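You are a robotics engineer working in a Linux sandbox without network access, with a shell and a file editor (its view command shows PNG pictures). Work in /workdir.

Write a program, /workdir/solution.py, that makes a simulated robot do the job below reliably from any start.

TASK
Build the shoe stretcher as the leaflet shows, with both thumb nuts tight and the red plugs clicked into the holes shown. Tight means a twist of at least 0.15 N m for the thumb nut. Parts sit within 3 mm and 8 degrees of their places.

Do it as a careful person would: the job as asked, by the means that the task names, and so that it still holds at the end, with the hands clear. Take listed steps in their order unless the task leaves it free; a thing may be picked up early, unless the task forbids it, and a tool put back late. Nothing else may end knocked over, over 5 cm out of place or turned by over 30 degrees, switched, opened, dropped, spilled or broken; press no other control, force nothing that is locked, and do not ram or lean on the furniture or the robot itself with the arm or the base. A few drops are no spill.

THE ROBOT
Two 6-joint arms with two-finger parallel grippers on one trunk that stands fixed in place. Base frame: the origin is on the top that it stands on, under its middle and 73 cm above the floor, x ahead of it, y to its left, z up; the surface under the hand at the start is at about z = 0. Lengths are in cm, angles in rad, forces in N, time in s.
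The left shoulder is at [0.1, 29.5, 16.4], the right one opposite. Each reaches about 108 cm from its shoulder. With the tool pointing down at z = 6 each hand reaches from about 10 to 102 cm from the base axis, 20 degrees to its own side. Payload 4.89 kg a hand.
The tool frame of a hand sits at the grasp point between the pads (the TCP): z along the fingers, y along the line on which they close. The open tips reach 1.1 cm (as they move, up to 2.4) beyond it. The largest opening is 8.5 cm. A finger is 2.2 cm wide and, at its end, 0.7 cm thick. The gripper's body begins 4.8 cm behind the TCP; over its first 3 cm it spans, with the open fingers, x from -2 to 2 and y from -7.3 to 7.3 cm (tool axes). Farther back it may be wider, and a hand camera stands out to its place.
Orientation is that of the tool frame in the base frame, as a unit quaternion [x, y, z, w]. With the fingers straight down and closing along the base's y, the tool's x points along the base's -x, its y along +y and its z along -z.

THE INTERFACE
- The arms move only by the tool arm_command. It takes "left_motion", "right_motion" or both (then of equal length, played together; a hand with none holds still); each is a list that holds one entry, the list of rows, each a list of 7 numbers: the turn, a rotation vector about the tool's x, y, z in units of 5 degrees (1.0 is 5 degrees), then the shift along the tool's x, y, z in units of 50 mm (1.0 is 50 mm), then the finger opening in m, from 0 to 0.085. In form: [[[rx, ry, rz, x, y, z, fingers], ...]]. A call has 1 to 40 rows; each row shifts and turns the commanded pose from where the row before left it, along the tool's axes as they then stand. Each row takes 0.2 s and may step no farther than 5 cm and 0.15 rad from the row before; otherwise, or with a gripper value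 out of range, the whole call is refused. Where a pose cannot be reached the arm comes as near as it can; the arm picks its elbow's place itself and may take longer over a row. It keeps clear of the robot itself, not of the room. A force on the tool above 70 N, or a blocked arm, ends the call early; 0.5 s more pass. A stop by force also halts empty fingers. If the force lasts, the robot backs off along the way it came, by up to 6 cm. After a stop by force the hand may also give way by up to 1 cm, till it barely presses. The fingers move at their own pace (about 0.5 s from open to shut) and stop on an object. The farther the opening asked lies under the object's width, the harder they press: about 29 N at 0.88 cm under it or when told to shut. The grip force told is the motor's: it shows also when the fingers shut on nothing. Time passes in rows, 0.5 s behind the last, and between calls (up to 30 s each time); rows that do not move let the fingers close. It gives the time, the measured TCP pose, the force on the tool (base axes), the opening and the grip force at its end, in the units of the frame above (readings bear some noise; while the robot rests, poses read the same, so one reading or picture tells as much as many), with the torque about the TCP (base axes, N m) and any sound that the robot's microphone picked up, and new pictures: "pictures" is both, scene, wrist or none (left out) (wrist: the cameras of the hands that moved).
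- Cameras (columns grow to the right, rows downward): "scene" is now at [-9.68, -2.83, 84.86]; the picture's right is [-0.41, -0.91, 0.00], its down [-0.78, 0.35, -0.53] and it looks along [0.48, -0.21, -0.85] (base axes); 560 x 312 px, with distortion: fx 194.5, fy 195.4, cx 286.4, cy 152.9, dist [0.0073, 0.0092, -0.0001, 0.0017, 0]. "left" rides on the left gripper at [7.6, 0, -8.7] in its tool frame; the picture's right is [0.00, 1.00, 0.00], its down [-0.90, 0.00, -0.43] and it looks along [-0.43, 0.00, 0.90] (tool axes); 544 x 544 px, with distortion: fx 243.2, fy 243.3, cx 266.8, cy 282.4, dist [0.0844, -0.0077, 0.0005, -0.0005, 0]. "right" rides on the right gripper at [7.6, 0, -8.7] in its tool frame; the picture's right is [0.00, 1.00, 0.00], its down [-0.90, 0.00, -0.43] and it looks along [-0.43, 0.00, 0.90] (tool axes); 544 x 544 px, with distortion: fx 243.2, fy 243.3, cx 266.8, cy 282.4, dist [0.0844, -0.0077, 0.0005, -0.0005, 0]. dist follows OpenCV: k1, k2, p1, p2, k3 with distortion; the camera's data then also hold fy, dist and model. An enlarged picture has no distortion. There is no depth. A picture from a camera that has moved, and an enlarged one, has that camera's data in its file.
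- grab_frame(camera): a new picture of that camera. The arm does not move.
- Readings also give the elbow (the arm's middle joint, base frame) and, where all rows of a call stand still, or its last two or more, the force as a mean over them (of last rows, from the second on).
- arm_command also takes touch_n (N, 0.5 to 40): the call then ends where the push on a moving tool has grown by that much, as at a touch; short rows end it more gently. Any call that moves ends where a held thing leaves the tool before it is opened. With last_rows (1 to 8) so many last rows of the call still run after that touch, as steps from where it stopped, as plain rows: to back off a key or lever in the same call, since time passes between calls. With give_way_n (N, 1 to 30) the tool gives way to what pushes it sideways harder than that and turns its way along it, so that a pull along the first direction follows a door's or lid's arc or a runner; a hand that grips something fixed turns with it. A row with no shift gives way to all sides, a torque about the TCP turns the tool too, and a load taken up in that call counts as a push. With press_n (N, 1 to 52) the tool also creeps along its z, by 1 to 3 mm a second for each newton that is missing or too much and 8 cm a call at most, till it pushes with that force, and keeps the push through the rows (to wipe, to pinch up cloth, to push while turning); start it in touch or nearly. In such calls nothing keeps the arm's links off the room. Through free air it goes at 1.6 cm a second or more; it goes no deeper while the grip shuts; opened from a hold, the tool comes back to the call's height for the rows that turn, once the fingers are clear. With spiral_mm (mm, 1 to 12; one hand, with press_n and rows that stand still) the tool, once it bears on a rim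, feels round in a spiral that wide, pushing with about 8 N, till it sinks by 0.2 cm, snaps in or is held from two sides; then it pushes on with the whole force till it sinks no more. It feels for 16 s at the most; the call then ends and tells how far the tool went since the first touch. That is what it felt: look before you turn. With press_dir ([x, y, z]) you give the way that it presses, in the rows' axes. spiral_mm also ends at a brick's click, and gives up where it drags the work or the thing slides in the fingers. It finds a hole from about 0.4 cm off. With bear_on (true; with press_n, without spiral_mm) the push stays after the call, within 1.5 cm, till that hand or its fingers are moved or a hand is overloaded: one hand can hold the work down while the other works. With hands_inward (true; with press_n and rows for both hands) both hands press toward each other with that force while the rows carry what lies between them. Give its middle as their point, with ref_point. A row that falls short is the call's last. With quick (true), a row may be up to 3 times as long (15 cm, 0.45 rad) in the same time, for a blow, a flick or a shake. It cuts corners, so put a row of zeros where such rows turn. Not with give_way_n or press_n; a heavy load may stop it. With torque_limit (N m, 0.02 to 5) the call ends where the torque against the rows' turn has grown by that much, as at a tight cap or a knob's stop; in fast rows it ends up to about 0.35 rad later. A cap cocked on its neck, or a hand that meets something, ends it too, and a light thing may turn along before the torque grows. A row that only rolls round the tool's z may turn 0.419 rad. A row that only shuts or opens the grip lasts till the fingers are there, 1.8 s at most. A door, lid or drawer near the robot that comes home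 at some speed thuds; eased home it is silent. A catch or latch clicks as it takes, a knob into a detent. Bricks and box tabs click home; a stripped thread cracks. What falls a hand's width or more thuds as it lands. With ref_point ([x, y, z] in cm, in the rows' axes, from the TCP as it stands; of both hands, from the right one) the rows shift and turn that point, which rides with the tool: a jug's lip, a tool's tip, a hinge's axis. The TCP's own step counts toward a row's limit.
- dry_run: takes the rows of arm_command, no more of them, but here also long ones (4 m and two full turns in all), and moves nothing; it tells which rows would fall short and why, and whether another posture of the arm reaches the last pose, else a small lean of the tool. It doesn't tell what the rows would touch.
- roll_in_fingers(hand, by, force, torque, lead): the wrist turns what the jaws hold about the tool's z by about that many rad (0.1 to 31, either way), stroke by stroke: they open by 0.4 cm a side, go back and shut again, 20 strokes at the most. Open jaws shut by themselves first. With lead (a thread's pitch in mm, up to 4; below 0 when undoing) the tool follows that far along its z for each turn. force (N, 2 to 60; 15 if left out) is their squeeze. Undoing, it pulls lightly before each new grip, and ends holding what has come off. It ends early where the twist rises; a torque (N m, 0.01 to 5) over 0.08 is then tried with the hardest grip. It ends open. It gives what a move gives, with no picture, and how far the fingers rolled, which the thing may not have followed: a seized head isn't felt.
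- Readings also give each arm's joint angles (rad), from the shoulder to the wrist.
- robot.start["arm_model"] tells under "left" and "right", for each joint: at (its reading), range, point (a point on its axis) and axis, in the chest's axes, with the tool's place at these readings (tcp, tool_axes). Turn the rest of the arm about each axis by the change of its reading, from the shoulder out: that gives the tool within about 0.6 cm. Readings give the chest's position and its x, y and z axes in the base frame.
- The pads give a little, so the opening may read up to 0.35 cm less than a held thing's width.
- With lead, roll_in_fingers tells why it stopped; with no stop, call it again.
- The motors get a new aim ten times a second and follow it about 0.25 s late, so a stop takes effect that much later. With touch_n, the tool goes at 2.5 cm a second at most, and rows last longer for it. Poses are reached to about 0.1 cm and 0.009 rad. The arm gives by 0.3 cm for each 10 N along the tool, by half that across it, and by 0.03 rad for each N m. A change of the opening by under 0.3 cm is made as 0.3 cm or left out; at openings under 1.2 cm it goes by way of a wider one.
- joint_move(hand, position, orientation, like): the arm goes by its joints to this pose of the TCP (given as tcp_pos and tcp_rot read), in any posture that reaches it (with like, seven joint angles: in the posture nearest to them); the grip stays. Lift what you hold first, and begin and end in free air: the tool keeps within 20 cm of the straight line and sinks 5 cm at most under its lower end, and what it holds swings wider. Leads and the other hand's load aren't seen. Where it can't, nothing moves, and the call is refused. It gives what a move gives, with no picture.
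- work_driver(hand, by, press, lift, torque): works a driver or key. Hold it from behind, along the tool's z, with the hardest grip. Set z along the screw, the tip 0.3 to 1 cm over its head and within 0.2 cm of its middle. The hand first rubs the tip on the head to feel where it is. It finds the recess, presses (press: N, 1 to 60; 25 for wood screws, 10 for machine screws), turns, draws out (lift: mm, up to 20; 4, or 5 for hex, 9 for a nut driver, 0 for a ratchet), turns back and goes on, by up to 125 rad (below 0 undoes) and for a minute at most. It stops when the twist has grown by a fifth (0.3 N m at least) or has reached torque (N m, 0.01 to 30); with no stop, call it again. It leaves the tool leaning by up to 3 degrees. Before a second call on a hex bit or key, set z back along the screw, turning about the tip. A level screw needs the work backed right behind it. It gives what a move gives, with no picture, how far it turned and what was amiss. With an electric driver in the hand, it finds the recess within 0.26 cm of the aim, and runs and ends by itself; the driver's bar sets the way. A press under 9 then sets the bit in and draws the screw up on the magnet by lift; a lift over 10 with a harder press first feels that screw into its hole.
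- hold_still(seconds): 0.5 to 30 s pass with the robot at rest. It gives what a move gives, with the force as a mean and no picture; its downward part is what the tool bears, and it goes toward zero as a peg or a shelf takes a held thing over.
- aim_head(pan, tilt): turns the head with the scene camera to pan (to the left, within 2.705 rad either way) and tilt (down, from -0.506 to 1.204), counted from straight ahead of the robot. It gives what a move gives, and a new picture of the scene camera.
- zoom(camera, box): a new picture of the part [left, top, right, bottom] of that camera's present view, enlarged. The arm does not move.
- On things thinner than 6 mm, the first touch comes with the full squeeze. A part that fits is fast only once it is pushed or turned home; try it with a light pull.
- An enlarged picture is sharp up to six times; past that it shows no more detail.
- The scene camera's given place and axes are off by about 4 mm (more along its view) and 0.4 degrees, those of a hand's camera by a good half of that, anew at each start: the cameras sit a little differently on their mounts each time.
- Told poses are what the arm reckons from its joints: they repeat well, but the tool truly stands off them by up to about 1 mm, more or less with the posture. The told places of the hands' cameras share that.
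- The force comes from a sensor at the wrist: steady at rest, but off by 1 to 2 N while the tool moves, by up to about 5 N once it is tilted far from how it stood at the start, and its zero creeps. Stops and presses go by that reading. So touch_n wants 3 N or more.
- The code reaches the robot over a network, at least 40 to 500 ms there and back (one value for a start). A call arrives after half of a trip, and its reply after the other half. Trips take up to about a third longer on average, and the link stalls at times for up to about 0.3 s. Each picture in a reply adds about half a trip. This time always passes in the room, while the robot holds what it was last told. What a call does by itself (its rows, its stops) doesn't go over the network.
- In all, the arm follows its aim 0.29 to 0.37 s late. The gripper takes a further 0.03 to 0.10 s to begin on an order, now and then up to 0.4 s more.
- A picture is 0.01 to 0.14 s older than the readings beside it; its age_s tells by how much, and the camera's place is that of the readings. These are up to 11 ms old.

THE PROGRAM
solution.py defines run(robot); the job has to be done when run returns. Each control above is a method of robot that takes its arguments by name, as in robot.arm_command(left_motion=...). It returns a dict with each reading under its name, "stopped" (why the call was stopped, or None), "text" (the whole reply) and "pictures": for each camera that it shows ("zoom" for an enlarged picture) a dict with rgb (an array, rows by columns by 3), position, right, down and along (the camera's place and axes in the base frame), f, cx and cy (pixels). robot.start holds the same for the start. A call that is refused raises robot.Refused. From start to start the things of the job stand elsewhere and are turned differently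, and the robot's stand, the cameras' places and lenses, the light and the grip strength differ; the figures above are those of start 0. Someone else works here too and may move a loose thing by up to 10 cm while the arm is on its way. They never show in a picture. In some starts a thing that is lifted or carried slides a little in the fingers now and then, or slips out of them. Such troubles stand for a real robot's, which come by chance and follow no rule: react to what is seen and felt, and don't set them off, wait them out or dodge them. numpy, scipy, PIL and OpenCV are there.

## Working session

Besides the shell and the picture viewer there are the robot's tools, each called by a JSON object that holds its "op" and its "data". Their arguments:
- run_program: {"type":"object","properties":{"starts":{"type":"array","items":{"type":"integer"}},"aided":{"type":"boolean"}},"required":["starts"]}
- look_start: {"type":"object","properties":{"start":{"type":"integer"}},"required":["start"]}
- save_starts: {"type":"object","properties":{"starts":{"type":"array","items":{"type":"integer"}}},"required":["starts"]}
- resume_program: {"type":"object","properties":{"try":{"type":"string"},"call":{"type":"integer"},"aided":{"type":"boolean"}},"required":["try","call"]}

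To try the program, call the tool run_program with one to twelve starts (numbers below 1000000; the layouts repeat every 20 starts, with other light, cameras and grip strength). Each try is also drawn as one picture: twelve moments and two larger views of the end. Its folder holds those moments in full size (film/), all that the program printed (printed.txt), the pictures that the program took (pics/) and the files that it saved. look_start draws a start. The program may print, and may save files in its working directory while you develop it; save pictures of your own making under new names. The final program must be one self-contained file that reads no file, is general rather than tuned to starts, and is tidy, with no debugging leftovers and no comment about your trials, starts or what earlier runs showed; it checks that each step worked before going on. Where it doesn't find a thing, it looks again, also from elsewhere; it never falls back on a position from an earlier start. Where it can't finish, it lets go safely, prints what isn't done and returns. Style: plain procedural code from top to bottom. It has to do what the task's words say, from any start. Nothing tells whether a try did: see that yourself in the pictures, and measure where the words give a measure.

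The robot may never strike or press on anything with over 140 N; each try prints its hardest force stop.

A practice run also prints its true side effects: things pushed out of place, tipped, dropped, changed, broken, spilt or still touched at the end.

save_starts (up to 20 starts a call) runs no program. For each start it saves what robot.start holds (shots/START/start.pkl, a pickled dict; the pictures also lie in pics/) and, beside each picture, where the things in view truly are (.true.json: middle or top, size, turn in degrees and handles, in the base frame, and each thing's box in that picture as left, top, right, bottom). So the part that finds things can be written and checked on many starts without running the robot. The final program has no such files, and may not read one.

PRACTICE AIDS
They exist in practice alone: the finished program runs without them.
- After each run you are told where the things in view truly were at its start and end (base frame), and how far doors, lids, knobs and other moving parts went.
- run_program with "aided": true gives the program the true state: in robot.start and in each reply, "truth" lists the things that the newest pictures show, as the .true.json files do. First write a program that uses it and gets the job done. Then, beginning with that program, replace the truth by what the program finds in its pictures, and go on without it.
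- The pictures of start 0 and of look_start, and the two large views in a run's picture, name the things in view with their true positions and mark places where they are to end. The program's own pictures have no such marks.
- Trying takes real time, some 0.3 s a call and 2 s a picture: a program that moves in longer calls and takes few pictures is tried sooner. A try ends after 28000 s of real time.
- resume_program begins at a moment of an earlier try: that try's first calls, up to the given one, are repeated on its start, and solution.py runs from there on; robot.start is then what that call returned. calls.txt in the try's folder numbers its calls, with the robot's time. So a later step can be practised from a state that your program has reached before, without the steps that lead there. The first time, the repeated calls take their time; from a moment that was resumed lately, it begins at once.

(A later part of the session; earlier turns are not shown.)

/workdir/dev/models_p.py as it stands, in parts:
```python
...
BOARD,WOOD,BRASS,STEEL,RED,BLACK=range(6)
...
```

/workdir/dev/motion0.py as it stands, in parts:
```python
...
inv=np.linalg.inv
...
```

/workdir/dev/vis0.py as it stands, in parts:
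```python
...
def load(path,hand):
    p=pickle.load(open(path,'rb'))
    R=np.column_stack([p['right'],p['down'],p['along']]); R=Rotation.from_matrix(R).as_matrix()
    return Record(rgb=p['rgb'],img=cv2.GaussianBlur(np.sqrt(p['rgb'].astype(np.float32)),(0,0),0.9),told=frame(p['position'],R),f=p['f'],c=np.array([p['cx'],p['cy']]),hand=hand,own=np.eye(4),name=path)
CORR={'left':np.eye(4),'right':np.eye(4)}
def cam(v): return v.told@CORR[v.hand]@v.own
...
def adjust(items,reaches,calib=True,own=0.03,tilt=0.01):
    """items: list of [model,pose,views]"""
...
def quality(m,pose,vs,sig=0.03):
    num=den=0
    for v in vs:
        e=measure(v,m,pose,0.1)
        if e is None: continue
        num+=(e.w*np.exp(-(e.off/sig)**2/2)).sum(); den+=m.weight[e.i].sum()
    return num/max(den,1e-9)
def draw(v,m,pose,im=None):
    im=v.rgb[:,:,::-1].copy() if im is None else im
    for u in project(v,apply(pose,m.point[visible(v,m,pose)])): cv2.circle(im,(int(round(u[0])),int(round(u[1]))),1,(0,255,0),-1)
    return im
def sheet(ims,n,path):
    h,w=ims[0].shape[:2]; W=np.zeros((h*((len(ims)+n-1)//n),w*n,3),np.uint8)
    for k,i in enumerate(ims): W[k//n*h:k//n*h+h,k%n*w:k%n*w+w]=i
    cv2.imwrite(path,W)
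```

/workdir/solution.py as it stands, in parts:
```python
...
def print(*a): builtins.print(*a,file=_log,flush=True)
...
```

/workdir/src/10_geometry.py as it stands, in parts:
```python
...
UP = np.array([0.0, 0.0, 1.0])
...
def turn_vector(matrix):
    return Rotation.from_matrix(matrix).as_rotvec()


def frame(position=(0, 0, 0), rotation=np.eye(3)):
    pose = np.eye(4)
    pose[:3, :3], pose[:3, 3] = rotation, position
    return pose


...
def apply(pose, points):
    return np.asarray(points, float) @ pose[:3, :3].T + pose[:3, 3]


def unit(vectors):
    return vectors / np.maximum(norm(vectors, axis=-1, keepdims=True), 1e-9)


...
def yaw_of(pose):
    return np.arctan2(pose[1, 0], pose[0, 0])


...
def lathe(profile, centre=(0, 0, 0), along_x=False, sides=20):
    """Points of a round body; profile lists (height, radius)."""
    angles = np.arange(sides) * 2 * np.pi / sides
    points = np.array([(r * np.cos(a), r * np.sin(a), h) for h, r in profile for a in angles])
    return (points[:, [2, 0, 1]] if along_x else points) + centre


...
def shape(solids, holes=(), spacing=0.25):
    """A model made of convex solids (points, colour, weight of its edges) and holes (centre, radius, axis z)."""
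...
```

```bash
cd /workdir; cat dev/vis0.py; cat dev/motion0.py; cat tmp/t2.py
```

```text
exec(open('/workdir/src/10_geometry.py').read()); exec(open('/workdir/dev/models_p.py').read())
import pickle,json
def load(path,hand):
    p=pickle.load(open(path,'rb'))
    R=np.column_stack([p['right'],p['down'],p['along']]); R=Rotation.from_matrix(R).as_matrix()
    return Record(rgb=p['rgb'],img=cv2.GaussianBlur(np.sqrt(p['rgb'].astype(np.float32)),(0,0),0.9),told=frame(p['position'],R),f=p['f'],c=np.array([p['cx'],p['cy']]),hand=hand,own=np.eye(4),name=path)
CORR={'left':np.eye(4),'right':np.eye(4)}
def cam(v): return v.told@CORR[v.hand]@v.own
def project(v,pts):
    c=apply(inv(cam(v)),pts); return c[...,:2]/c[...,2:]*v.f+v.c
def visible(v,m,pose):
    eye=apply(inv(pose),cam(v)[:3,3]); sight=unit(eye-m.point)
    a,b=(m.n1*sight).sum(1),(m.n2*sight).sum(1)
    i=np.flatnonzero((a*b<0)|(m.sharp&(a>0)&(b>0)))
    uv=project(v,apply(pose,m.point[i])); i=i[((uv>8)&(uv<535)).all(1)]
    return i[~hidden(m.point[i],eye,m)]
def measure(v,m,pose,reach):
    i=visible(v,m,pose); P=apply(pose,m.point[i]); uv=project(v,P)
    t=project(v,P+0.01*m.tangent[i]@pose[:3,:3].T)-uv; fore=norm(t,axis=1); t=unit(t); n=t[:,::-1]*[1,-1]
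    C=cam(v); z=(P-C[:3,3])@C[:3,2]; scale=v.f/z
    if len(i)<3: return None
    r=int(np.clip(reach*np.median(scale),3,40)); s=np.arange(-r-1,r+2)
    prof=0
    for k in (-1.5,0,1.5):
        g=(uv[:,None]+t[:,None]*k+n[:,None]*s[None,:,None]).astype(np.float32)
        prof=prof+cv2.remap(v.img,g[...,0],g[...,1],cv2.INTER_LINEAR,borderMode=cv2.BORDER_REPLICATE)/3
    G=norm(prof[:,2:]-prof[:,:-2],axis=2); s=s[1:-1]
    peak=(G[:,1:-1]>=G[:,2:])&(G[:,1:-1]>=G[:,:-2])
    k=(np.sqrt(G[:,1:-1])*peak*np.exp(-(s[1:-1]/r)**2)).argmax(1)+1; j=np.arange(len(k))
    a,b,c=G[j,k-1],G[j,k],G[j,k+1]
    off=s[k]+np.clip(0.5*(a-c)/np.minimum(a-2*b+c,-1e-6),-.5,.5)
    w=m.weight[i]*np.clip((b-0.3)/1.0,0,1)*peak[j,k-1]*fore/scale/0.01
    nw=n@C[:3,:2].T-(n*(uv-v.c)/v.f).sum(1,keepdims=True)*C[:3,2]
    return Record(i=i,P=P,off=off/scale,w=w,g=nw,uv=uv,n=n,px=off,strength=b)
def adjust(items,reaches,calib=True,own=0.03,tilt=0.01):
    """items: list of [model,pose,views]"""
    views=[v for it in items for v in it[2]]; views=list({id(v):v for v in views}.values())
    N=6*len(items)+12+6*len(views); vi={id(v):6*len(items)+12+6*k for k,v in enumerate(views)}
    for reach in reaches:
        Js=[];es=[];ws=[]
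        for k,(m,pose,vs) in enumerate(items):
            for v in vs:
                e=measure(v,m,pose,reach)
                if e is None: continue
                J=np.zeros((len(e.i),N)); C=cam(v)
                J[:,6*k:6*k+3]=e.g; J[:,6*k+3:6*k+6]=np.cross(e.P-pose[:3,3],e.g)
                Jc=-np.hstack([e.g@C[:3,:3],np.cross(e.P-C[:3,3],e.g)@C[:3,:3]])
                o=6*len(items)+6*(v.hand=='right'); J[:,o:o+6]=Jc; J[:,vi[id(v)]:vi[id(v)]+6]=Jc
                Js.append(J);es.append(e.off);ws.append(e.w)
        J=np.vstack(Js);e=np.concatenate(es);w=np.concatenate(ws)/0.06**2
        pw=np.zeros(N);p0=np.zeros(N)
        for k,(m,pose,vs) in enumerate(items):
            pw[6*k:6*k+6]=[1,1,1,1/tilt**2,1/tilt**2,10]; p0[6*k+3:6*k+6]=swing(pose[:3,2],UP)
        def vec(T): return -np.r_[T[:3,3],turn_vector(T[:3,:3])]
        for k,h in enumerate(('left','right')):
            o=6*len(items)+6*k; pw[o:o+6]=1/np.array([.25]*3+[.004]*3)**2 if calib else 1e12; p0[o:o+6]=vec(CORR[h])*calib
        for v in views:
            o=vi[id(v)]; pw[o:o+6]=1/np.array([own]*3+[own/60]*3)**2; p0[o:o+6]=vec(v.own)
        x=np.zeros(N)
        for it in range(5):
            rw=w/(1+((e-J@x)/(reach*0.35))**2)**2
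            x=np.linalg.solve(J.T@(J*rw[:,None])+np.diag(pw),J.T@(rw*e)+pw*p0)
        for k,it in enumerate(items):
            it[1]=frame(it[1][:3,3]+x[6*k:6*k+3],turn(x[6*k+3:6*k+6])@it[1][:3,:3])
        for k,h in enumerate(('left','right')):
            o=6*len(items)+6*k; CORR[h]=CORR[h]@frame(x[o:o+3],turn(x[o+3:o+6]))
        for v in views:
            o=vi[id(v)]; v.own=v.own@frame(x[o:o+3],turn(x[o+3:o+6]))
def quality(m,pose,vs,sig=0.03):
    num=den=0
    for v in vs:
        e=measure(v,m,pose,0.1)
        if e is None: continue
        num+=(e.w*np.exp(-(e.off/sig)**2/2)).sum(); den+=m.weight[e.i].sum()
    return num/max(den,1e-9)
def draw(v,m,pose,im=None):
    im=v.rgb[:,:,::-1].copy() if im is None else im
    for u in project(v,apply(pose,m.point[visible(v,m,pose)])): cv2.circle(im,(int(round(u[0])),int(round(u[1]))),1,(0,255,0),-1)
    return im
def sheet(ims,n,path):
    h,w=ims[0].shape[:2]; W=np.zeros((h*((len(ims)+n-1)//n),w*n,3),np.uint8)
    for k,i in enumerate(ims): W[k//n*h:k//n*h+h,k%n*w:k%n*w+w]=i
    cv2.imwrite(path,W)
import pickle, time
from types import SimpleNamespace as Rec
import cv2
import numpy as np
from scipy.spatial import ConvexHull
from scipy.spatial.transform import Rotation
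HANDS = ("left", "right")
DOWN = np.diag([-1.0, 1.0, -1.0])
def turn(vector): return Rotation.from_rotvec(vector).as_matrix()
def turn_vector(matrix): return Rotation.from_matrix(matrix).as_rotvec()
def frame(position=(0, 0, 0), rotation=np.eye(3)):
    pose = np.eye(4); pose[:3, :3], pose[:3, 3] = rotation, position
    return pose
def yawed(a): return turn([0,0,a])
inv=np.linalg.inv
def apply(pose, points): return np.asarray(points, float) @ pose[:3, :3].T + pose[:3, 3]
def wrap(a): return (a + np.pi) % (2 * np.pi) - np.pi
W=Rec()
_log=open('log.txt','w')
import builtins
def print(*a): builtins.print(*a,file=_log,flush=True)
def tool(hand):
    return frame(W.read[hand + "_tcp_pos"], Rotation.from_quat(W.read[hand + "_tcp_rot"]).as_matrix())
def camera_pose(p): return frame(p["position"], np.column_stack([p["right"], p["down"], p["along"]]))
def init(robot):
    W.robot=robot; W.read=robot.start
    W.aim={h:tool(h) for h in HANDS}; W.opening={h:8.5 for h in HANDS}
    W.mount={h:inv(tool(h))@camera_pose(robot.start['pictures'][h]) for h in HANDS}
    W.lens={h:robot.start['pictures'][h] for h in HANDS}
    W.base={h:np.array(robot.start['arm_model'][h]['point'][0][:2]) for h in HANDS}
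def heading(hand, position):
    d=np.asarray(position)[:2]-W.base[hand]; side=1 if hand=='left' else -1
    return np.arctan2(d[1],d[0])+side*np.arcsin(min(1,13.4/np.linalg.norm(d)))
def lean_and_yaw(hand, pose):
    up=-pose[:3,2]; axis=np.cross([0,0,1],up)
    lean=axis/max(np.linalg.norm(axis),1e-9)*np.arccos(np.clip(up[2],-1,1))
    flat=turn(-lean)@pose[:3,:3]@DOWN
    h=heading(hand,pose[:3,3])
    return lean, h+wrap(np.arctan2(flat[1,0],flat[0,0])-h)
def between(hand,a,b,step=4.5,least=1):
    la,ya=lean_and_yaw(hand,a); lb,yb=lean_and_yaw(hand,b)
    n=max(least,int(np.ceil(max(np.linalg.norm(b[:3,3]-a[:3,3])/step,np.hypot(np.linalg.norm(lb-la),yb-ya)/0.135))))
    return [frame(a[:3,3]+(b[:3,3]-a[:3,3])*s, turn(la+(lb-la)*s)@yawed(ya+(yb-ya)*s)@DOWN) for s in np.arange(1,n+1)/n]
def rows_for(start,poses,opening):
    rows=[]
    for pose in poses:
        d=inv(start)@pose; start=pose
        rows.append([float(x) for x in (*(turn_vector(d[:3,:3])/np.radians(5)),*(d[:3,3]/5),opening/100)])
    return rows
def move(goals,opening=None,step=4.5,rest=2,**kw):
    paths={}
    for h,g in goals.items():
        if opening is not None: W.opening[h]=opening
        p=[];a=W.aim[h]
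        for b in (g if isinstance(g,list) else [g]):
            p+=between(h,a,b,step); a=b
        paths[h]=p
    n=max(map(len,paths.values()))+rest
    for h,p in paths.items(): p+=[p[-1]]*(n-len(p))
    for i in range(0,n,40):
        W.read=W.robot.arm_command(**{h+'_motion':[rows_for(W.aim[h],p[i:i+40],W.opening[h])] for h,p in paths.items()},**kw)
        for h,p in paths.items():
            W.aim[h]=p[i:i+40][-1]
            d=inv(W.aim[h])@tool(h)
            print('  move',h,W.read['t'],np.round(W.aim[h][:3,3],2),'err',np.round(d[:3,3],2),np.round(np.degrees(turn_vector(d[:3,:3])),2),W.read[h+'_force'],W.read[h+'_wrist_torque'],W.read[h+'_grip_width'],W.read['stopped'] or '')
            if W.read['stopped'] or np.linalg.norm(d[:3,3])>0.5 or np.linalg.norm(turn_vector(d[:3,:3]))>0.03: W.aim[h]=tool(h)
        if W.read['stopped']: break
    return W.read['stopped']
def down(p,yaw=0,pitch=0): return frame(p,yawed(yaw)@turn([0,-pitch,0])@DOWN)
def facing(hand,target,dist,yaw=0,slant=0,pitch=0):
    """tool pose whose camera is dist from target, line of sight slant from vertical"""
    pose=down([0,0,0],yaw,pitch)
    sight=yawed(yaw)@[np.sin(slant),0,-np.cos(slant)]
    pose[:3,3]=np.asarray(target)-dist*sight-pose[:3,:3]@W.mount[hand][:3,3]
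    return pose
def snap(hand,points=None,name=None,box=None):
    L=W.lens[hand]; size=np.array(L['rgb'].shape[1::-1])
    if box is None:
        c=apply(inv(tool(hand)@W.mount[hand]),points); xy=c[:,:2]/np.maximum(c[:,2:],1)
        r2=np.minimum((xy**2).sum(1,keepdims=True),3)
        uv=np.clip(xy*(1+L['dist'][0]*r2+L['dist'][1]*r2**2)*L['f']+[L['cx'],L['cy']],0,size)
        half=np.clip(np.ptp(uv,axis=0).max()/2,46,size.min()/2); mid=np.clip((uv.min(0)+uv.max(0))/2,half,size-half)
        box=[int(v) for v in (*(mid-half),*(mid+half))]
    r=W.robot.zoom(camera=hand,box=box); p=r['pictures']['zoom']
    p['hand']=hand; p['tool']=tool(hand); p['opening']=W.read[hand+'_grip_width']; p['truth']=r.get('truth')
    if name: pickle.dump(p,open(name+'.pkl','wb')); cv2.imwrite(name+'.png',p['rgb'][:,:,::-1])
    return p
def ball(c,r): return np.asarray(c)+np.vstack([np.eye(3),-np.eye(3)])*r
exec(open('/workdir/dev/vis0.py').read())
import time,glob
def L(run,pat,h): return [load(f,h) for f in sorted(glob.glob(f'/workdir/runs/{run}/{pat}.pkl'))]
rad=np.radians
def at(c,yaw,off): 
    return flat(c,rad(yaw))@frame(off)
names=['spindle','half','half','heel','plate','nut','plug','plug','plug']; sides=[1,-1,1,1,1,1,1,1,1]
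poses=[at([29,-.5,1],-90,[4.5,0,0]),at([24.4,-26.9,1],-105,[-5.7,0.35,0]),at([29.8,25.9,1],-86,[-5.7,-0.35,0]),at([41,-1.8,1],-18,[0,0,0]),at([42.5,7,1.7],-90,[0,0,0]),at([37.2,16.6,1],0,[0,0,0])]+[at([40.5,y,2.8],0,[0,0,0]) for y in (-24.4,-29,-33.6)]
P=L('005_start8','P?z','right'); H=L('005_start8','H?z','right'); B=L('005_start8','B?z','right')
views=[L('004_start8','S??z','right'),L('005_start8','R?z','right'),L('005_start8','T?z','left'),H,B[:2]+H[2:],L('005_start8','N?z','left'),P,P,P]
items=[[build(n,side=s),p,v] for n,s,p,v in zip(names,sides,poses,views)]
t=time.time(); adjust(items,[.5,.4,.3,.2,.15,.1]); print(time.time()-t)
for rnd in range(4):
    for name in PAR:
        ks=[k for k,n in enumerate(names) if n==name]
        sig=[0.06,0.04,0.03,0.02][rnd]
        def q(P):
            ms={s:build(name,P,s) for s in {sides[k] for k in ks}}
            return sum(quality(ms[sides[k]],items[k][1],items[k][2],sig) for k in ks)
        best=q(PAR[name])
        for key in PAR[name]:
            if (name,key) in [('spindle','st'),('half','H'),('heel','H'),('nut','H'),('plug','pl'),('plug','pr'),('heel','sy'),('heel','sz')]: continue
            st=[0.08,0.04,0.02,0.01][rnd]*(1 if name!='spindle' else 0.6)
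            for d in (st,-st):
                ok=False
                for _ in range(6):
                    P=dict(PAR[name]); P[key]=round(P[key]+d,3)
                    try: s=q(P)
                    except Exception: break
                    if s>best: best=s;PAR[name]=P;ok=True
                    else: break
                if ok: break
        for k in ks: items[k][0]=build(name,side=sides[k])
        print(rnd,name,round(best/len(ks),3),flush=True)
    adjust(items,[.15,.1,.08])
for n in PAR: print(n,PAR[n])
for h in CORR: print(h,CORR[h][:3,3].round(3),np.degrees(turn_vector(CORR[h][:3,:3])).round(2))
for n,it in zip(names,items): print(n,apply(it[1],it[0].middle).round(2),np.degrees(turn_vector(it[1][:3,:3])).round(2),np.ptp(it[0].corners,axis=0).round(2))
pickle.dump((PAR,items,CORR),open('tmp/fit1.pkl','wb'))
sheet([draw(v,items[0][0],items[0][1]) for v in items[0][2]],3,'tmp/a.png')
sheet([draw(v,it[0],it[1]) for it in items[1:5] for v in it[2]]+[draw(items[5][2][1],*items[5][:2]),draw(items[7][2][1],*items[7][:2])],4,'tmp/b.png')
```

```bash
cd /workdir; cat > tmp/t3.py <<'E'
exec(open('/workdir/dev/vis0.py').read())
P,items,C=pickle.load(open('tmp/fit1.pkl','rb'))
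for n in P: print(n,P[n])
ims=[cv2.resize(v.rgb[:,:,::-1],None,fx=1,fy=1) for v in items[3][2]]
print(len(ims)); sheet(ims,2,'tmp/a.png')
E
python tmp/t3.py; cat solution.py | tail -30; cat shots/0/*.true.json | head -60; ls shots/0
```

```text
spindle {'sy': 2.1, 'st': 5.9, 'sr': 0.288, 'thr': 0.3, 'th0': 4.622, 'tipr': 0.202, 'cham': 0.15, 'hx': -9.208, 'ht': 4.382, 'hr': 0.352, 'htip': 0.234, 'hch': 0.182, 'px': 7.012, 'py': 2.0, 'pt': 1.064, 'pr': 0.306, 'ptip': 0.15, 'pch': 0.252, 'cx': 1.36, 'cy': 3.088, 'cz': 0.308, 'f0': 6.148, 'f1': 7.894, 'fy': 2.794, 'k0': -10.792, 'k1': -7.624, 'ky': 0.588, 'kz': 2.508, 'w0': 6.236, 'w1': 9.17, 'wy': 0.394, 'wz': 2.266, 'wb': 0.486, 'az': 1.558, 'rr': 0.362, 'by': 0.45, 'bz': 0.288, 'n0': -18.248, 'n1': -17.56, 'n2': -15.056, 'n3': -14.484, 'r0': 0.944, 'r1': 1.55, 'r2': 1.402, 'r3': 0.276}
half {'x0': -2.0, 'x1': 2.03, 'x2': 4.43, 'x3': 6.78, 'x4': 9.11, 'x5': 11.31, 'x6': 12.65, 'x7': 13.49, 'yi': -1.6, 'o0': 1.47, 'o1': 2.03, 'o2': 2.3, 'o3': 2.32, 'o4': 1.99, 'o5': 1.21, 'o6': 0.32, 'o7': -0.69, 'H': 4.2, 'h': 2.6, 't6': 2.31, 't7': 1.54, 'rw': 0.55, 'rh': 1.21, 'bw': 0.23, 'bh': 0.89, 'ch': 0.1, 'rt': 0.2, 'hr': 0.35, 'pr': 0.29, 'a1': 5.8, 'a2': 8.4, 'a3': 10.9, 'b1': 0.5, 'b2': 0.0, 'b3': -0.6}
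heel {'r': 2.6, 'fx': 2.6, 'H': 4.1, 'top': 0.43, 'z1': 2.11, 'z2': 3.31, 'i2': 0.14, 'z0': 0.38, 'i0': 0.2, 'c': 0.22, 'hr': 0.23, 'sy': 0.7, 'sz': 2.0}
plate {'r': 1.4, 'l': 1.94, 't': 0.3, 'hy': 2.1, 'hr': 0.37}
nut {'r': 1.16, 'H': 1.4, 'z': 0.44, 'hub': 0.65, 'hr': 0.33}
plug {'r': 0.85, 'H': 1.38, 'z1': 0.73, 'z2': 1.12, 'r2': 0.66, 'r3': 0.31, 'pr': 0.25, 'pl': 0.9}
3
    pose=down([0,0,0],yaw,pitch)
    sight=yawed(yaw)@[np.sin(slant),0,-np.cos(slant)]
    pose[:3,3]=np.asarray(target)-dist*sight-pose[:3,:3]@W.mount[hand][:3,3]
    return pose
def snap(hand,points=None,name=None,box=None):
    L=W.lens[hand]; size=np.array(L['rgb'].shape[1::-1])
    if box is None:
        c=apply(inv(tool(hand)@W.mount[hand]),points); xy=c[:,:2]/np.maximum(c[:,2:],1)
        r2=np.minimum((xy**2).sum(1,keepdims=True),3)
        uv=np.clip(xy*(1+L['dist'][0]*r2+L['dist'][1]*r2**2)*L['f']+[L['cx'],L['cy']],0,size)
        half=np.clip(np.ptp(uv,axis=0).max()/2,46,size.min()/2); mid=np.clip((uv.min(0)+uv.max(0))/2,half,size-half)
        box=[int(v) for v in (*(mid-half),*(mid+half))]
    r=W.robot.zoom(camera=hand,box=box); p=r['pictures']['zoom']
    p['hand']=hand; p['tool']=tool(hand); p['opening']=W.read[hand+'_grip_width']; p['truth']=r.get('truth')
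    if name: pickle.dump(p,open(name+'.pkl','wb')); cv2.imwrite(name+'.png',p['rgb'][:,:,::-1])
    return p
def ball(c,r): return np.asarray(c)+np.vstack([np.eye(3),-np.eye(3)])*r
def run(robot):
    init(robot)
    T={t['name']:t for t in robot.start['truth']}
    L=np.array(T['stretcher leaflet']['centre'])
    move({h:[down([*tool(h)[:2,3],38]),down([34,s*27,32])] for h,s in zip(HANDS,(1,-1))},rest=3)
    for h in HANDS:
        snap(h,box=[0,0,544,544],name='sv_'+h)
    move({h:down([42,s*27,30],0,-0.3) for h,s in zip(HANDS,(1,-1))},rest=3)
    for h in HANDS:
        snap(h,box=[0,0,544,544],name='sw_'+h)
    C=L+[-4.5,-15,-6]
    move({'right':facing('right',C,26,0,np.radians(55),np.radians(40))},rest=3)
    snap('right',ball(C,8),'leaf')
pics
start.pklcat: 'shots/0/*.true.json': No such file or directory
```

View /workdir/tmp/a.png

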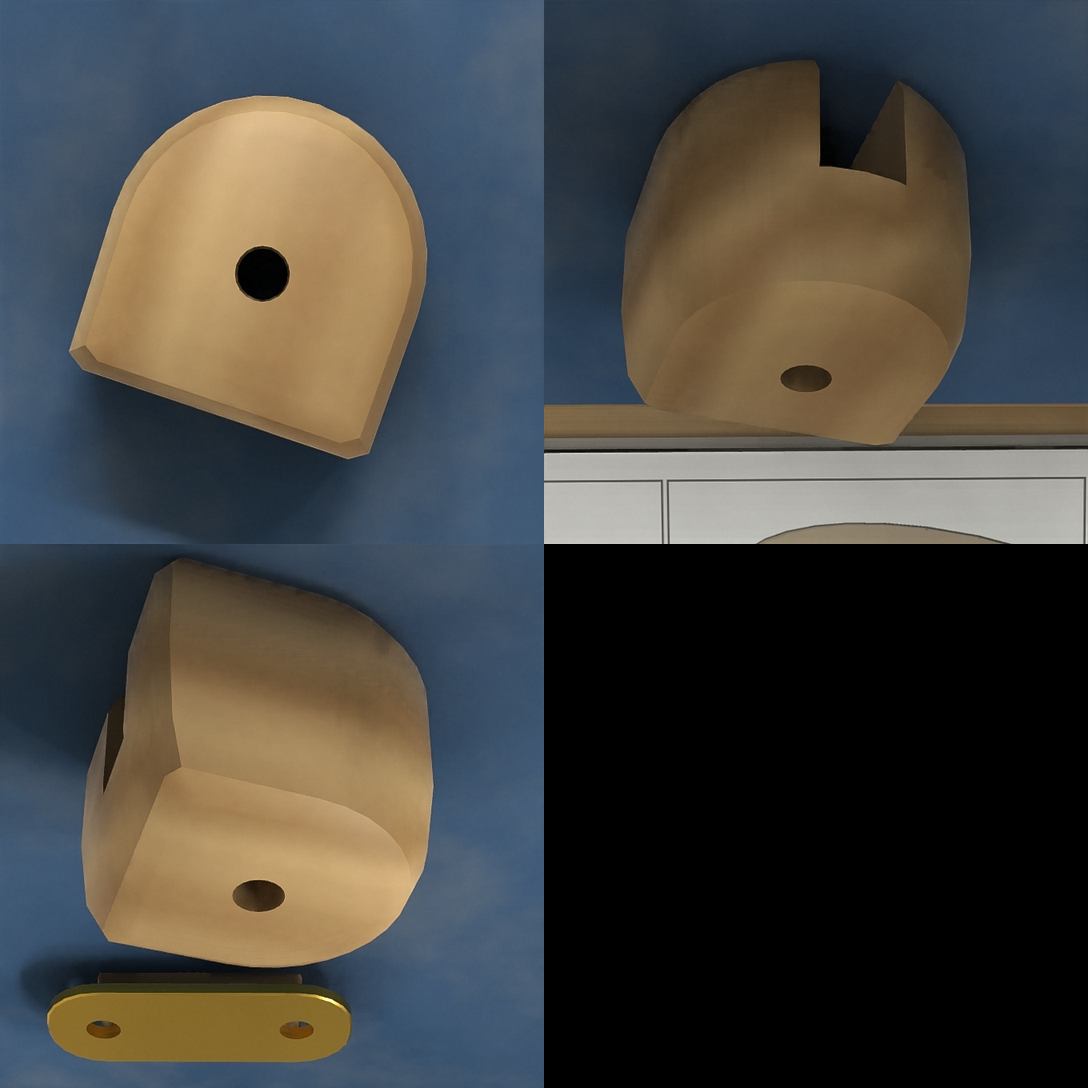

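```bash
cd /workdir; cat > tmp/t3.py <<'E'
exec(open('/workdir/dev/vis0.py').read())
P,items,C=pickle.load(open('tmp/fit1.pkl','rb')); CORR.update(C)
m,pose,vs=items[3]
def tri(uvs):
    A=np.zeros((3,3));b=np.zeros(3);rays=[]
    for v,uv in zip(vs,uvs):
        if uv is None: continue
        c=cam(v); d=unit(c[:3,:3]@np.r_[(np.array(uv)-v.c)/v.f,1]); M=np.eye(3)-np.outer(d,d); A+=M;b+=M@c[:3,3];rays.append((M,c[:3,3]))
    p=np.linalg.solve(A,b); return apply(inv(pose),p).round(2),[round(norm(M@(p-c)),3) for M,c in rays]
print('hole',tri([(262,273),(806-544,378),(258,895-544)]))
print('corner a1',tri([(85,345),(644-544,402),(164,776-544)]))
print('corner a2',tri([(99,364),(660-544,409),None]))
print('corner a2b',tri([(99,364),None,(164,776-544)]))
print('corner a1b',tri([(85,345),None,(181,767-544)]))
print('corner b1',tri([(345,442),(877-544,444),(106,932-544)]))
print('corner b2',tri([(362,437),(892-544,443),(108,941-544)]))
print('slot',tri([None,(820-544,165),None]) if 0 else '')
print(pose[:3,3],np.degrees(yaw_of(pose)))
def onz(v,uv,z):
    c=inv(pose)@cam(v); d=c[:3,:3]@np.r_[(np.array(uv)-v.c)/v.f,1]; return (c[:3,3]+d*(z-c[2,3])/d[2]).round(2)
print(onz(vs[1],(818-544,62),0),onz(vs[1],(901-544,81),0))
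for z in (2.0,2.5,2.6): print(z,onz(vs[1],(820-544,165),z),onz(vs[1],(907-544,185),z))
for z in (3.6,3.8,4.1):
  print(z,onz(vs[0],(310,120),z),onz(vs[1],(822-544,281),z),onz(vs[2],(411,870-544),z))
E
python tmp/t3.py
```

```text
hole (array([ 0.17, -0.  ,  4.09]), [np.float64(0.005), np.float64(0.01), np.float64(0.01)])
corner a1 (array([ 2.11, -2.14,  3.95]), [np.float64(0.092), np.float64(0.082), np.float64(0.154)])
corner a2 (array([ 2.23, -1.89,  3.89]), [np.float64(0.012), np.float64(0.012)])
corner a2b (array([ 2.21, -1.91,  3.89]), [np.float64(0.026), np.float64(0.026)])
corner a1b (array([ 2.02, -2.19,  3.91]), [np.float64(0.007), np.float64(0.007)])
corner b1 (array([2.15, 1.96, 3.93]), [np.float64(0.04), np.float64(0.025), np.float64(0.037)])
corner b2 (array([2.03, 2.19, 3.92]), [np.float64(0.03), np.float64(0.025), np.float64(0.015)])
slot 
[41.07525991 -1.98644098  1.12787293] -18.369744905298294
[-2.25 -0.6   0.  ] [-2.27  0.75  0.  ]
2.0 [-2.31 -0.59  2.  ] [-2.28  0.79  2.  ]
2.5 [-2.89 -0.79  2.5 ] [-2.87  0.54  2.5 ]
2.6 [-3.01 -0.83  2.6 ] [-2.98  0.49  2.6 ]
3.6 [-2.17 -0.04  3.6 ] [-1.72 -0.37  3.6 ] [-2.05 -0.79  3.6 ]
3.8 [-2.15 -0.04  3.8 ] [-1.99 -0.46  3.8 ] [-1.94 -1.02  3.8 ]
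4.1 [-2.12 -0.03  4.1 ] [-2.4 -0.6  4.1] [-1.78 -1.37  4.1 ]
```

```bash
cd /workdir; cat > tmp/t4.py <<'E'
import json,glob,numpy as np,cv2
ims=[]
for s in range(20):
    T={}
    for f in glob.glob(f'shots/{s}/pics/*.true.json'):
        d=json.load(open(f)); d=d if isinstance(d,list) else d.get('things',d)
        for t in d: T[(t['name'],tuple(t['centre']))]=t
    im=np.full((260,400,3),255,np.uint8)
    P=lambda p:(int(200-p[1]*4),int(250-p[0]*4))
    for t in T.values():
        c=np.array(t['centre'][:2]); a=np.radians(t['yaw']); R=np.array([[np.cos(a),-np.sin(a)],[np.sin(a),np.cos(a)]])
        sx,sy=t['size'][:2]; pts=np.array([P(c+R@[i*sx/2,j*sy/2]) for i,j in ((1,1),(1,-1),(-1,-1),(-1,1))])
        col={'stretcher spindle':(0,0,0),'blue work board':(255,0,0),'red bunion plug':(0,0,255),'thumb nut':(255,0,255),'brass hinge plate':(0,180,180)}.get(t['name'],(0,120,0))
        cv2.polylines(im,[pts],True,col,1)
        if 'spindle' in t['name'] or 'toe' in t['name'] or 'heel' in t['name']: cv2.circle(im,P(c+R@[sx/2,0]),3,col,-1)
    cv2.putText(im,str(s),(5,20),0,0.6,(0,0,0)); cv2.circle(im,P((0,0)),4,(0,0,0))
    for y in (42,-42): cv2.circle(im,P((6,y)),20,(128,128,128))
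    ims.append(im)
W=np.vstack([np.hstack(ims[i*4:i*4+4]) for i in range(5)]); cv2.imwrite('tmp/a.png',W)
print(list(T.values())[:3])
E
python tmp/t4.py
```

```text
[{'name': 'stretcher spindle', 'centre': [23.6, 4.4, 4.0], 'size': [27.4, 6.2, 5.9], 'yaw': 117.0, 'tilt': 0, 'foot_top_z': [1.0, 6.9], 'box': [77, -10, 96, -2]}, {'name': 'left wooden toe half', 'centre': [29.8, 30.9, 3.1], 'size': [15.6, 3.9, 4.2], 'yaw': -86.0, 'tilt': 0, 'foot_top_z': [1.0, 5.2], 'box': [355, -13, 492, 19]}, {'name': 'right wooden toe half', 'centre': [21.9, -22.7, 3.1], 'size': [15.6, 3.9, 4.2], 'yaw': -22.0, 'tilt': 0, 'foot_top_z': [1.0, 5.2]}]
```

View /workdir/tmp/a.png

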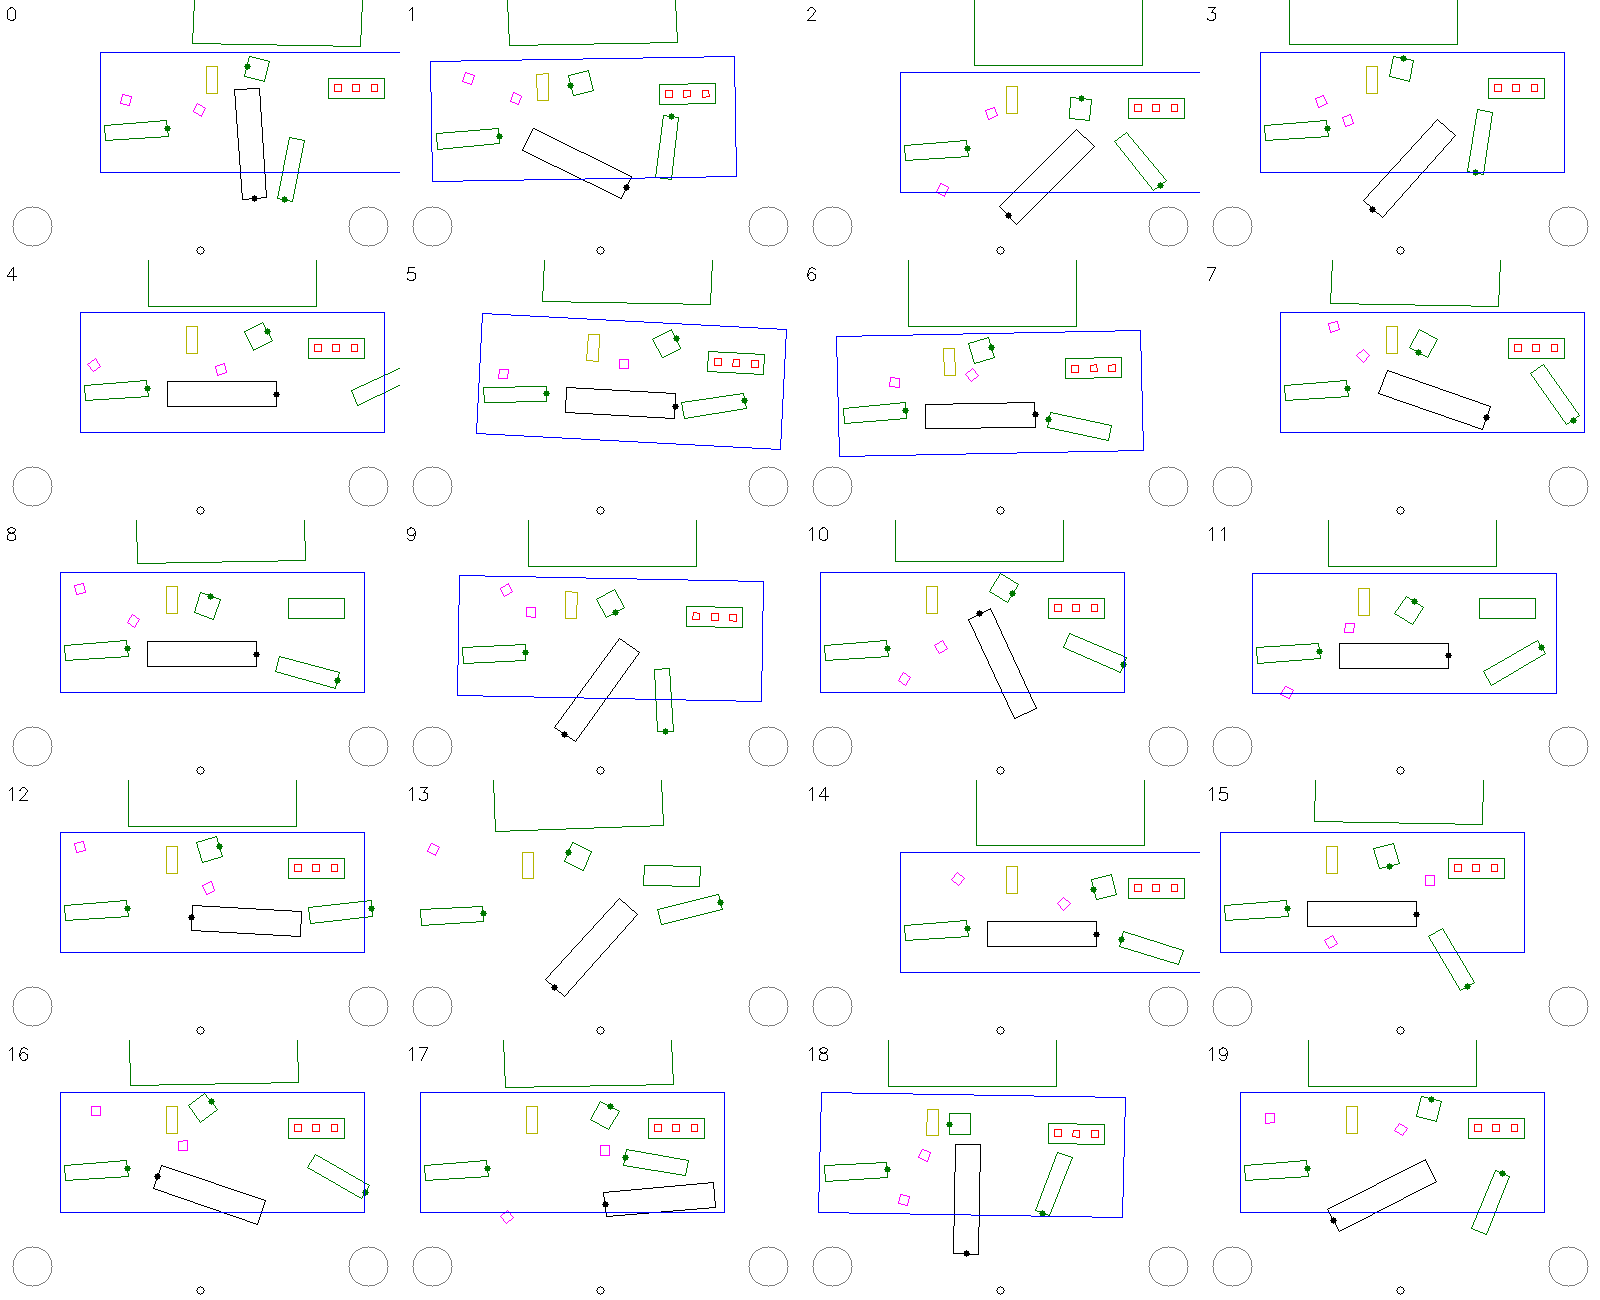

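View /workdir/start0/pics/000_scene.png

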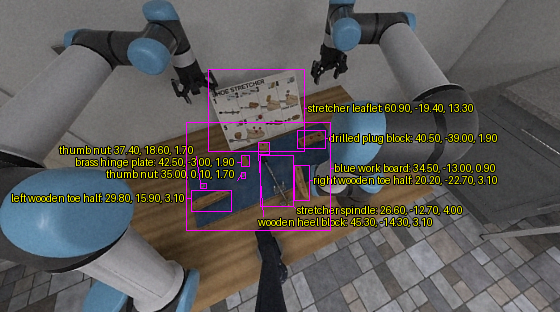

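```bash
cd /workdir; cat > tmp/t3.py <<'E'
exec(open('/workdir/dev/vis0.py').read())
P,items,C=pickle.load(open('tmp/fit1.pkl','rb')); CORR.update(C)
for n,it in zip(['spindle','half','half','heel','plate','nut','plug','plug','plug'],items): print(n,it[1][:3,3].round(2),np.degrees(turn_vector(it[1][:3,:3])).round(2))
m,pose,vs=items[3]
def cut(points,normal,level):
    points=points[ConvexHull(points).vertices]
    d=points@normal-level; a,b=points[d>=0],points[d<0]
    s=(d[d>=0][:,None]/(d[d>=0][:,None]-d[d<0]))[...,None]
    return np.vstack([a,(a[:,None]+(b-a[:,None])*s).reshape(-1,3)])
Q=dict(r=2.6,fx=2.43,cx=-0.17,H=4.1,He=3.93,top=0.42,z1=2.11,z2=3.31,i2=0.14,z0=0.38,i0=0.2,c=0.22,hr=0.4,sy=0.69,sz=2.0,ft=0.37,f2=.14,f0=.2)
def mk(Q):
    p=Record(**Q); pts=[]
    for z,i,j in [(0,p.i0,p.f0),(p.z0,0,0),(p.z1,0,0),(p.z2,p.i2,p.f2),(p.He,p.top,p.ft)]:
        r=p.r-i; f=p.fx-j
        pts+=[(p.cx-r*np.sin(a),r*np.cos(a),z) for a in np.linspace(0,np.pi,13)]+[(f-p.c,r,z),(f,r-p.c,z),(f-p.c,-r,z),(f,p.c-r,z)]
    pts=np.vstack([pts,lathe([(p.H,p.hr+.02)],sides=8)])
    return shape([(cut(pts,UP,p.sz),WOOD,1),(cut(pts,[0,1,0],p.sy),WOOD,1),(cut(pts,[0,-1,0],p.sy),WOOD,1)],[((0,0,p.H),p.hr,1)])
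it=[mk(Q),pose@frame([0.17,0,0]),vs]
for rnd in range(4):
    it[0]=mk(Q); keep=dict(CORR); adjust([it],[.15,.1,.08],own=0.003); CORR.update(keep)
    sig=[0.06,0.04,0.03,0.02][rnd]
    q=lambda P:quality(mk(P),it[1],vs,sig)
    best=q(Q)
    for key in Q:
        if key=='H': continue
        st=[0.08,0.04,0.02,0.01][rnd]
        for d in (st,-st):
            ok=False
            for _ in range(6):
                R=dict(Q);R[key]=round(R[key]+d,3); s=q(R)
                if s>best: best=s;Q=R;ok=True
                else: break
            if ok: break
    print(best,Q,it[1][:3,3])
sheet([draw(v,mk(Q),it[1]) for v in vs],3,'tmp/a.png')
E
python tmp/t3.py
```

```text
spindle [29.08 -5.15  1.13] [ 7.000e-02 -1.200e-01 -9.003e+01]
half [ 26.33 -21.51   1.13] [ 1.000e-01 -8.000e-02 -1.052e+02]
half [28.98 31.53  1.01] [ -0.22   0.2  -85.94]
heel [41.08 -1.99  1.13] [  0.03   0.45 -18.37]
plate [42.57  6.86  1.82] [-3.000e-02 -2.300e-01 -9.004e+01]
nut [37.13 16.49  0.96] [-0.    0.02 -3.27]
plug [ 40.54 -24.58   2.95] [-0.01 -0.02  7.78]
plug [ 40.54 -29.18   2.95] [ 0.   -0.   -5.33]
plug [ 40.54 -33.78   2.95] [-1.000e-02 -3.000e-02 -1.087e+01]
0.6125789235945034 {'r': 2.6, 'fx': 2.43, 'cx': -0.17, 'H': 4.1, 'He': 3.93, 'top': 0.42, 'z1': 2.19, 'z2': 3.23, 'i2': 0.14, 'z0': 0.46, 'i0': 0.2, 'c': 0.22, 'hr': 0.4, 'sy': 0.69, 'sz': 1.92, 'ft': 0.37, 'f2': 0.14, 'f0': 0.36} [41.26579482 -2.07226645  1.12426661]
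0.5949412879327342 {'r': 2.6, 'fx': 2.39, 'cx': -0.17, 'H': 4.1, 'He': 3.93, 'top': 0.42, 'z1': 2.23, 'z2': 3.31, 'i2': 0.14, 'z0': 0.38, 'i0': 0.2, 'c': 0.22, 'hr': 0.4, 'sy': 0.69, 'sz': 1.92, 'ft': 0.37, 'f2': 0.14, 'f0': 0.32} [41.26919047 -2.07101407  1.12166844]
0.5553819165251945 {'r': 2.62, 'fx': 2.37, 'cx': -0.19, 'H': 4.1, 'He': 3.91, 'top': 0.42, 'z1': 2.15, 'z2': 3.27, 'i2': 0.14, 'z0': 0.42, 'i0': 0.22, 'c': 0.2, 'hr': 0.4, 'sy': 0.69, 'sz': 1.94, 'ft': 0.37, 'f2': 0.14, 'f0': 0.34} [41.29171952 -2.07996216  1.11982473]
0.47829764003574654 {'r': 2.63, 'fx': 2.36, 'cx': -0.2, 'H': 4.1, 'He': 3.91, 'top': 0.43, 'z1': 2.13, 'z2': 3.27, 'i2': 0.15, 'z0': 0.43, 'i0': 0.24, 'c': 0.21, 'hr': 0.4, 'sy': 0.71, 'sz': 1.95, 'ft': 0.37, 'f2': 0.11, 'f0': 0.38} [41.31261119 -2.0882944   1.11949502]
```

View /workdir/tmp/a.png

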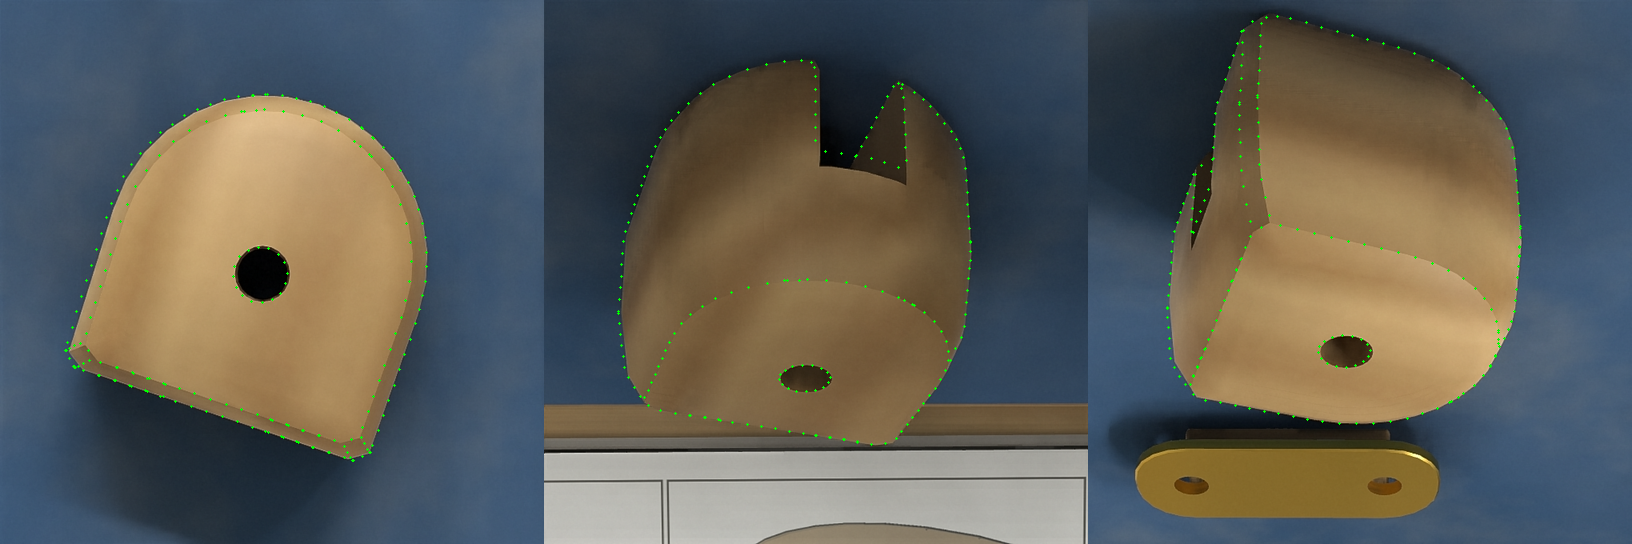

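```bash
cd /workdir; python - <<'E'
s=open('tmp/t3.py').read()
s=s.replace("sz=2.0,ft=0.37,f2=.14,f0=.2)","sz=2.25,ft=0.37,f2=.14,f0=.3,tp=0.08)")
s=s.replace("[(f-p.c,r,z),(f,r-p.c,z),(f-p.c,-r,z),(f,p.c-r,z)]","[(f-p.c,r-p.tp,z),(f,r-p.c-p.tp,z),(f-p.c,p.tp-r,z),(f,p.tp+p.c-r,z)]")
s=s.replace("it[0]=mk(Q);","it[0]=mk(Q); it[0].weight[it[0].is_hole]*=10;")
open('tmp/t3.py','w').write(s)
E
python tmp/t3.py | tail -4
```

```text
0.5881439885422706 {'r': 2.6, 'fx': 2.43, 'cx': -0.17, 'H': 4.1, 'He': 3.93, 'top': 0.42, 'z1': 2.27, 'z2': 3.39, 'i2': 0.14, 'z0': 0.38, 'i0': 0.2, 'c': 0.22, 'hr': 0.4, 'sy': 0.69, 'sz': 2.09, 'ft': 0.45, 'f2': 0.22, 'f0': 0.3, 'tp': 0.0} [41.26232515 -2.07495186  1.14434766]
0.574166141259796 {'r': 2.6, 'fx': 2.39, 'cx': -0.21, 'H': 4.1, 'He': 3.89, 'top': 0.42, 'z1': 2.19, 'z2': 3.35, 'i2': 0.14, 'z0': 0.38, 'i0': 0.2, 'c': 0.18, 'hr': 0.4, 'sy': 0.69, 'sz': 2.17, 'ft': 0.41, 'f2': 0.22, 'f0': 0.34, 'tp': 0.0} [41.26951034 -2.0795814   1.15244672]
0.5706676030506 {'r': 2.6, 'fx': 2.37, 'cx': -0.21, 'H': 4.1, 'He': 3.89, 'top': 0.4, 'z1': 2.21, 'z2': 3.31, 'i2': 0.14, 'z0': 0.38, 'i0': 0.2, 'c': 0.18, 'hr': 0.4, 'sy': 0.69, 'sz': 2.19, 'ft': 0.37, 'f2': 0.2, 'f0': 0.34, 'tp': 0.02} [41.30066214 -2.07664068  1.13517719]
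0.4957087372113605 {'r': 2.61, 'fx': 2.36, 'cx': -0.2, 'H': 4.1, 'He': 3.9, 'top': 0.41, 'z1': 2.25, 'z2': 3.33, 'i2': 0.14, 'z0': 0.44, 'i0': 0.2, 'c': 0.21, 'hr': 0.4, 'sy': 0.7, 'sz': 2.21, 'ft': 0.36, 'f2': 0.17, 'f0': 0.28, 'tp': 0.02} [41.31827264 -2.08784595  1.13040246]
```

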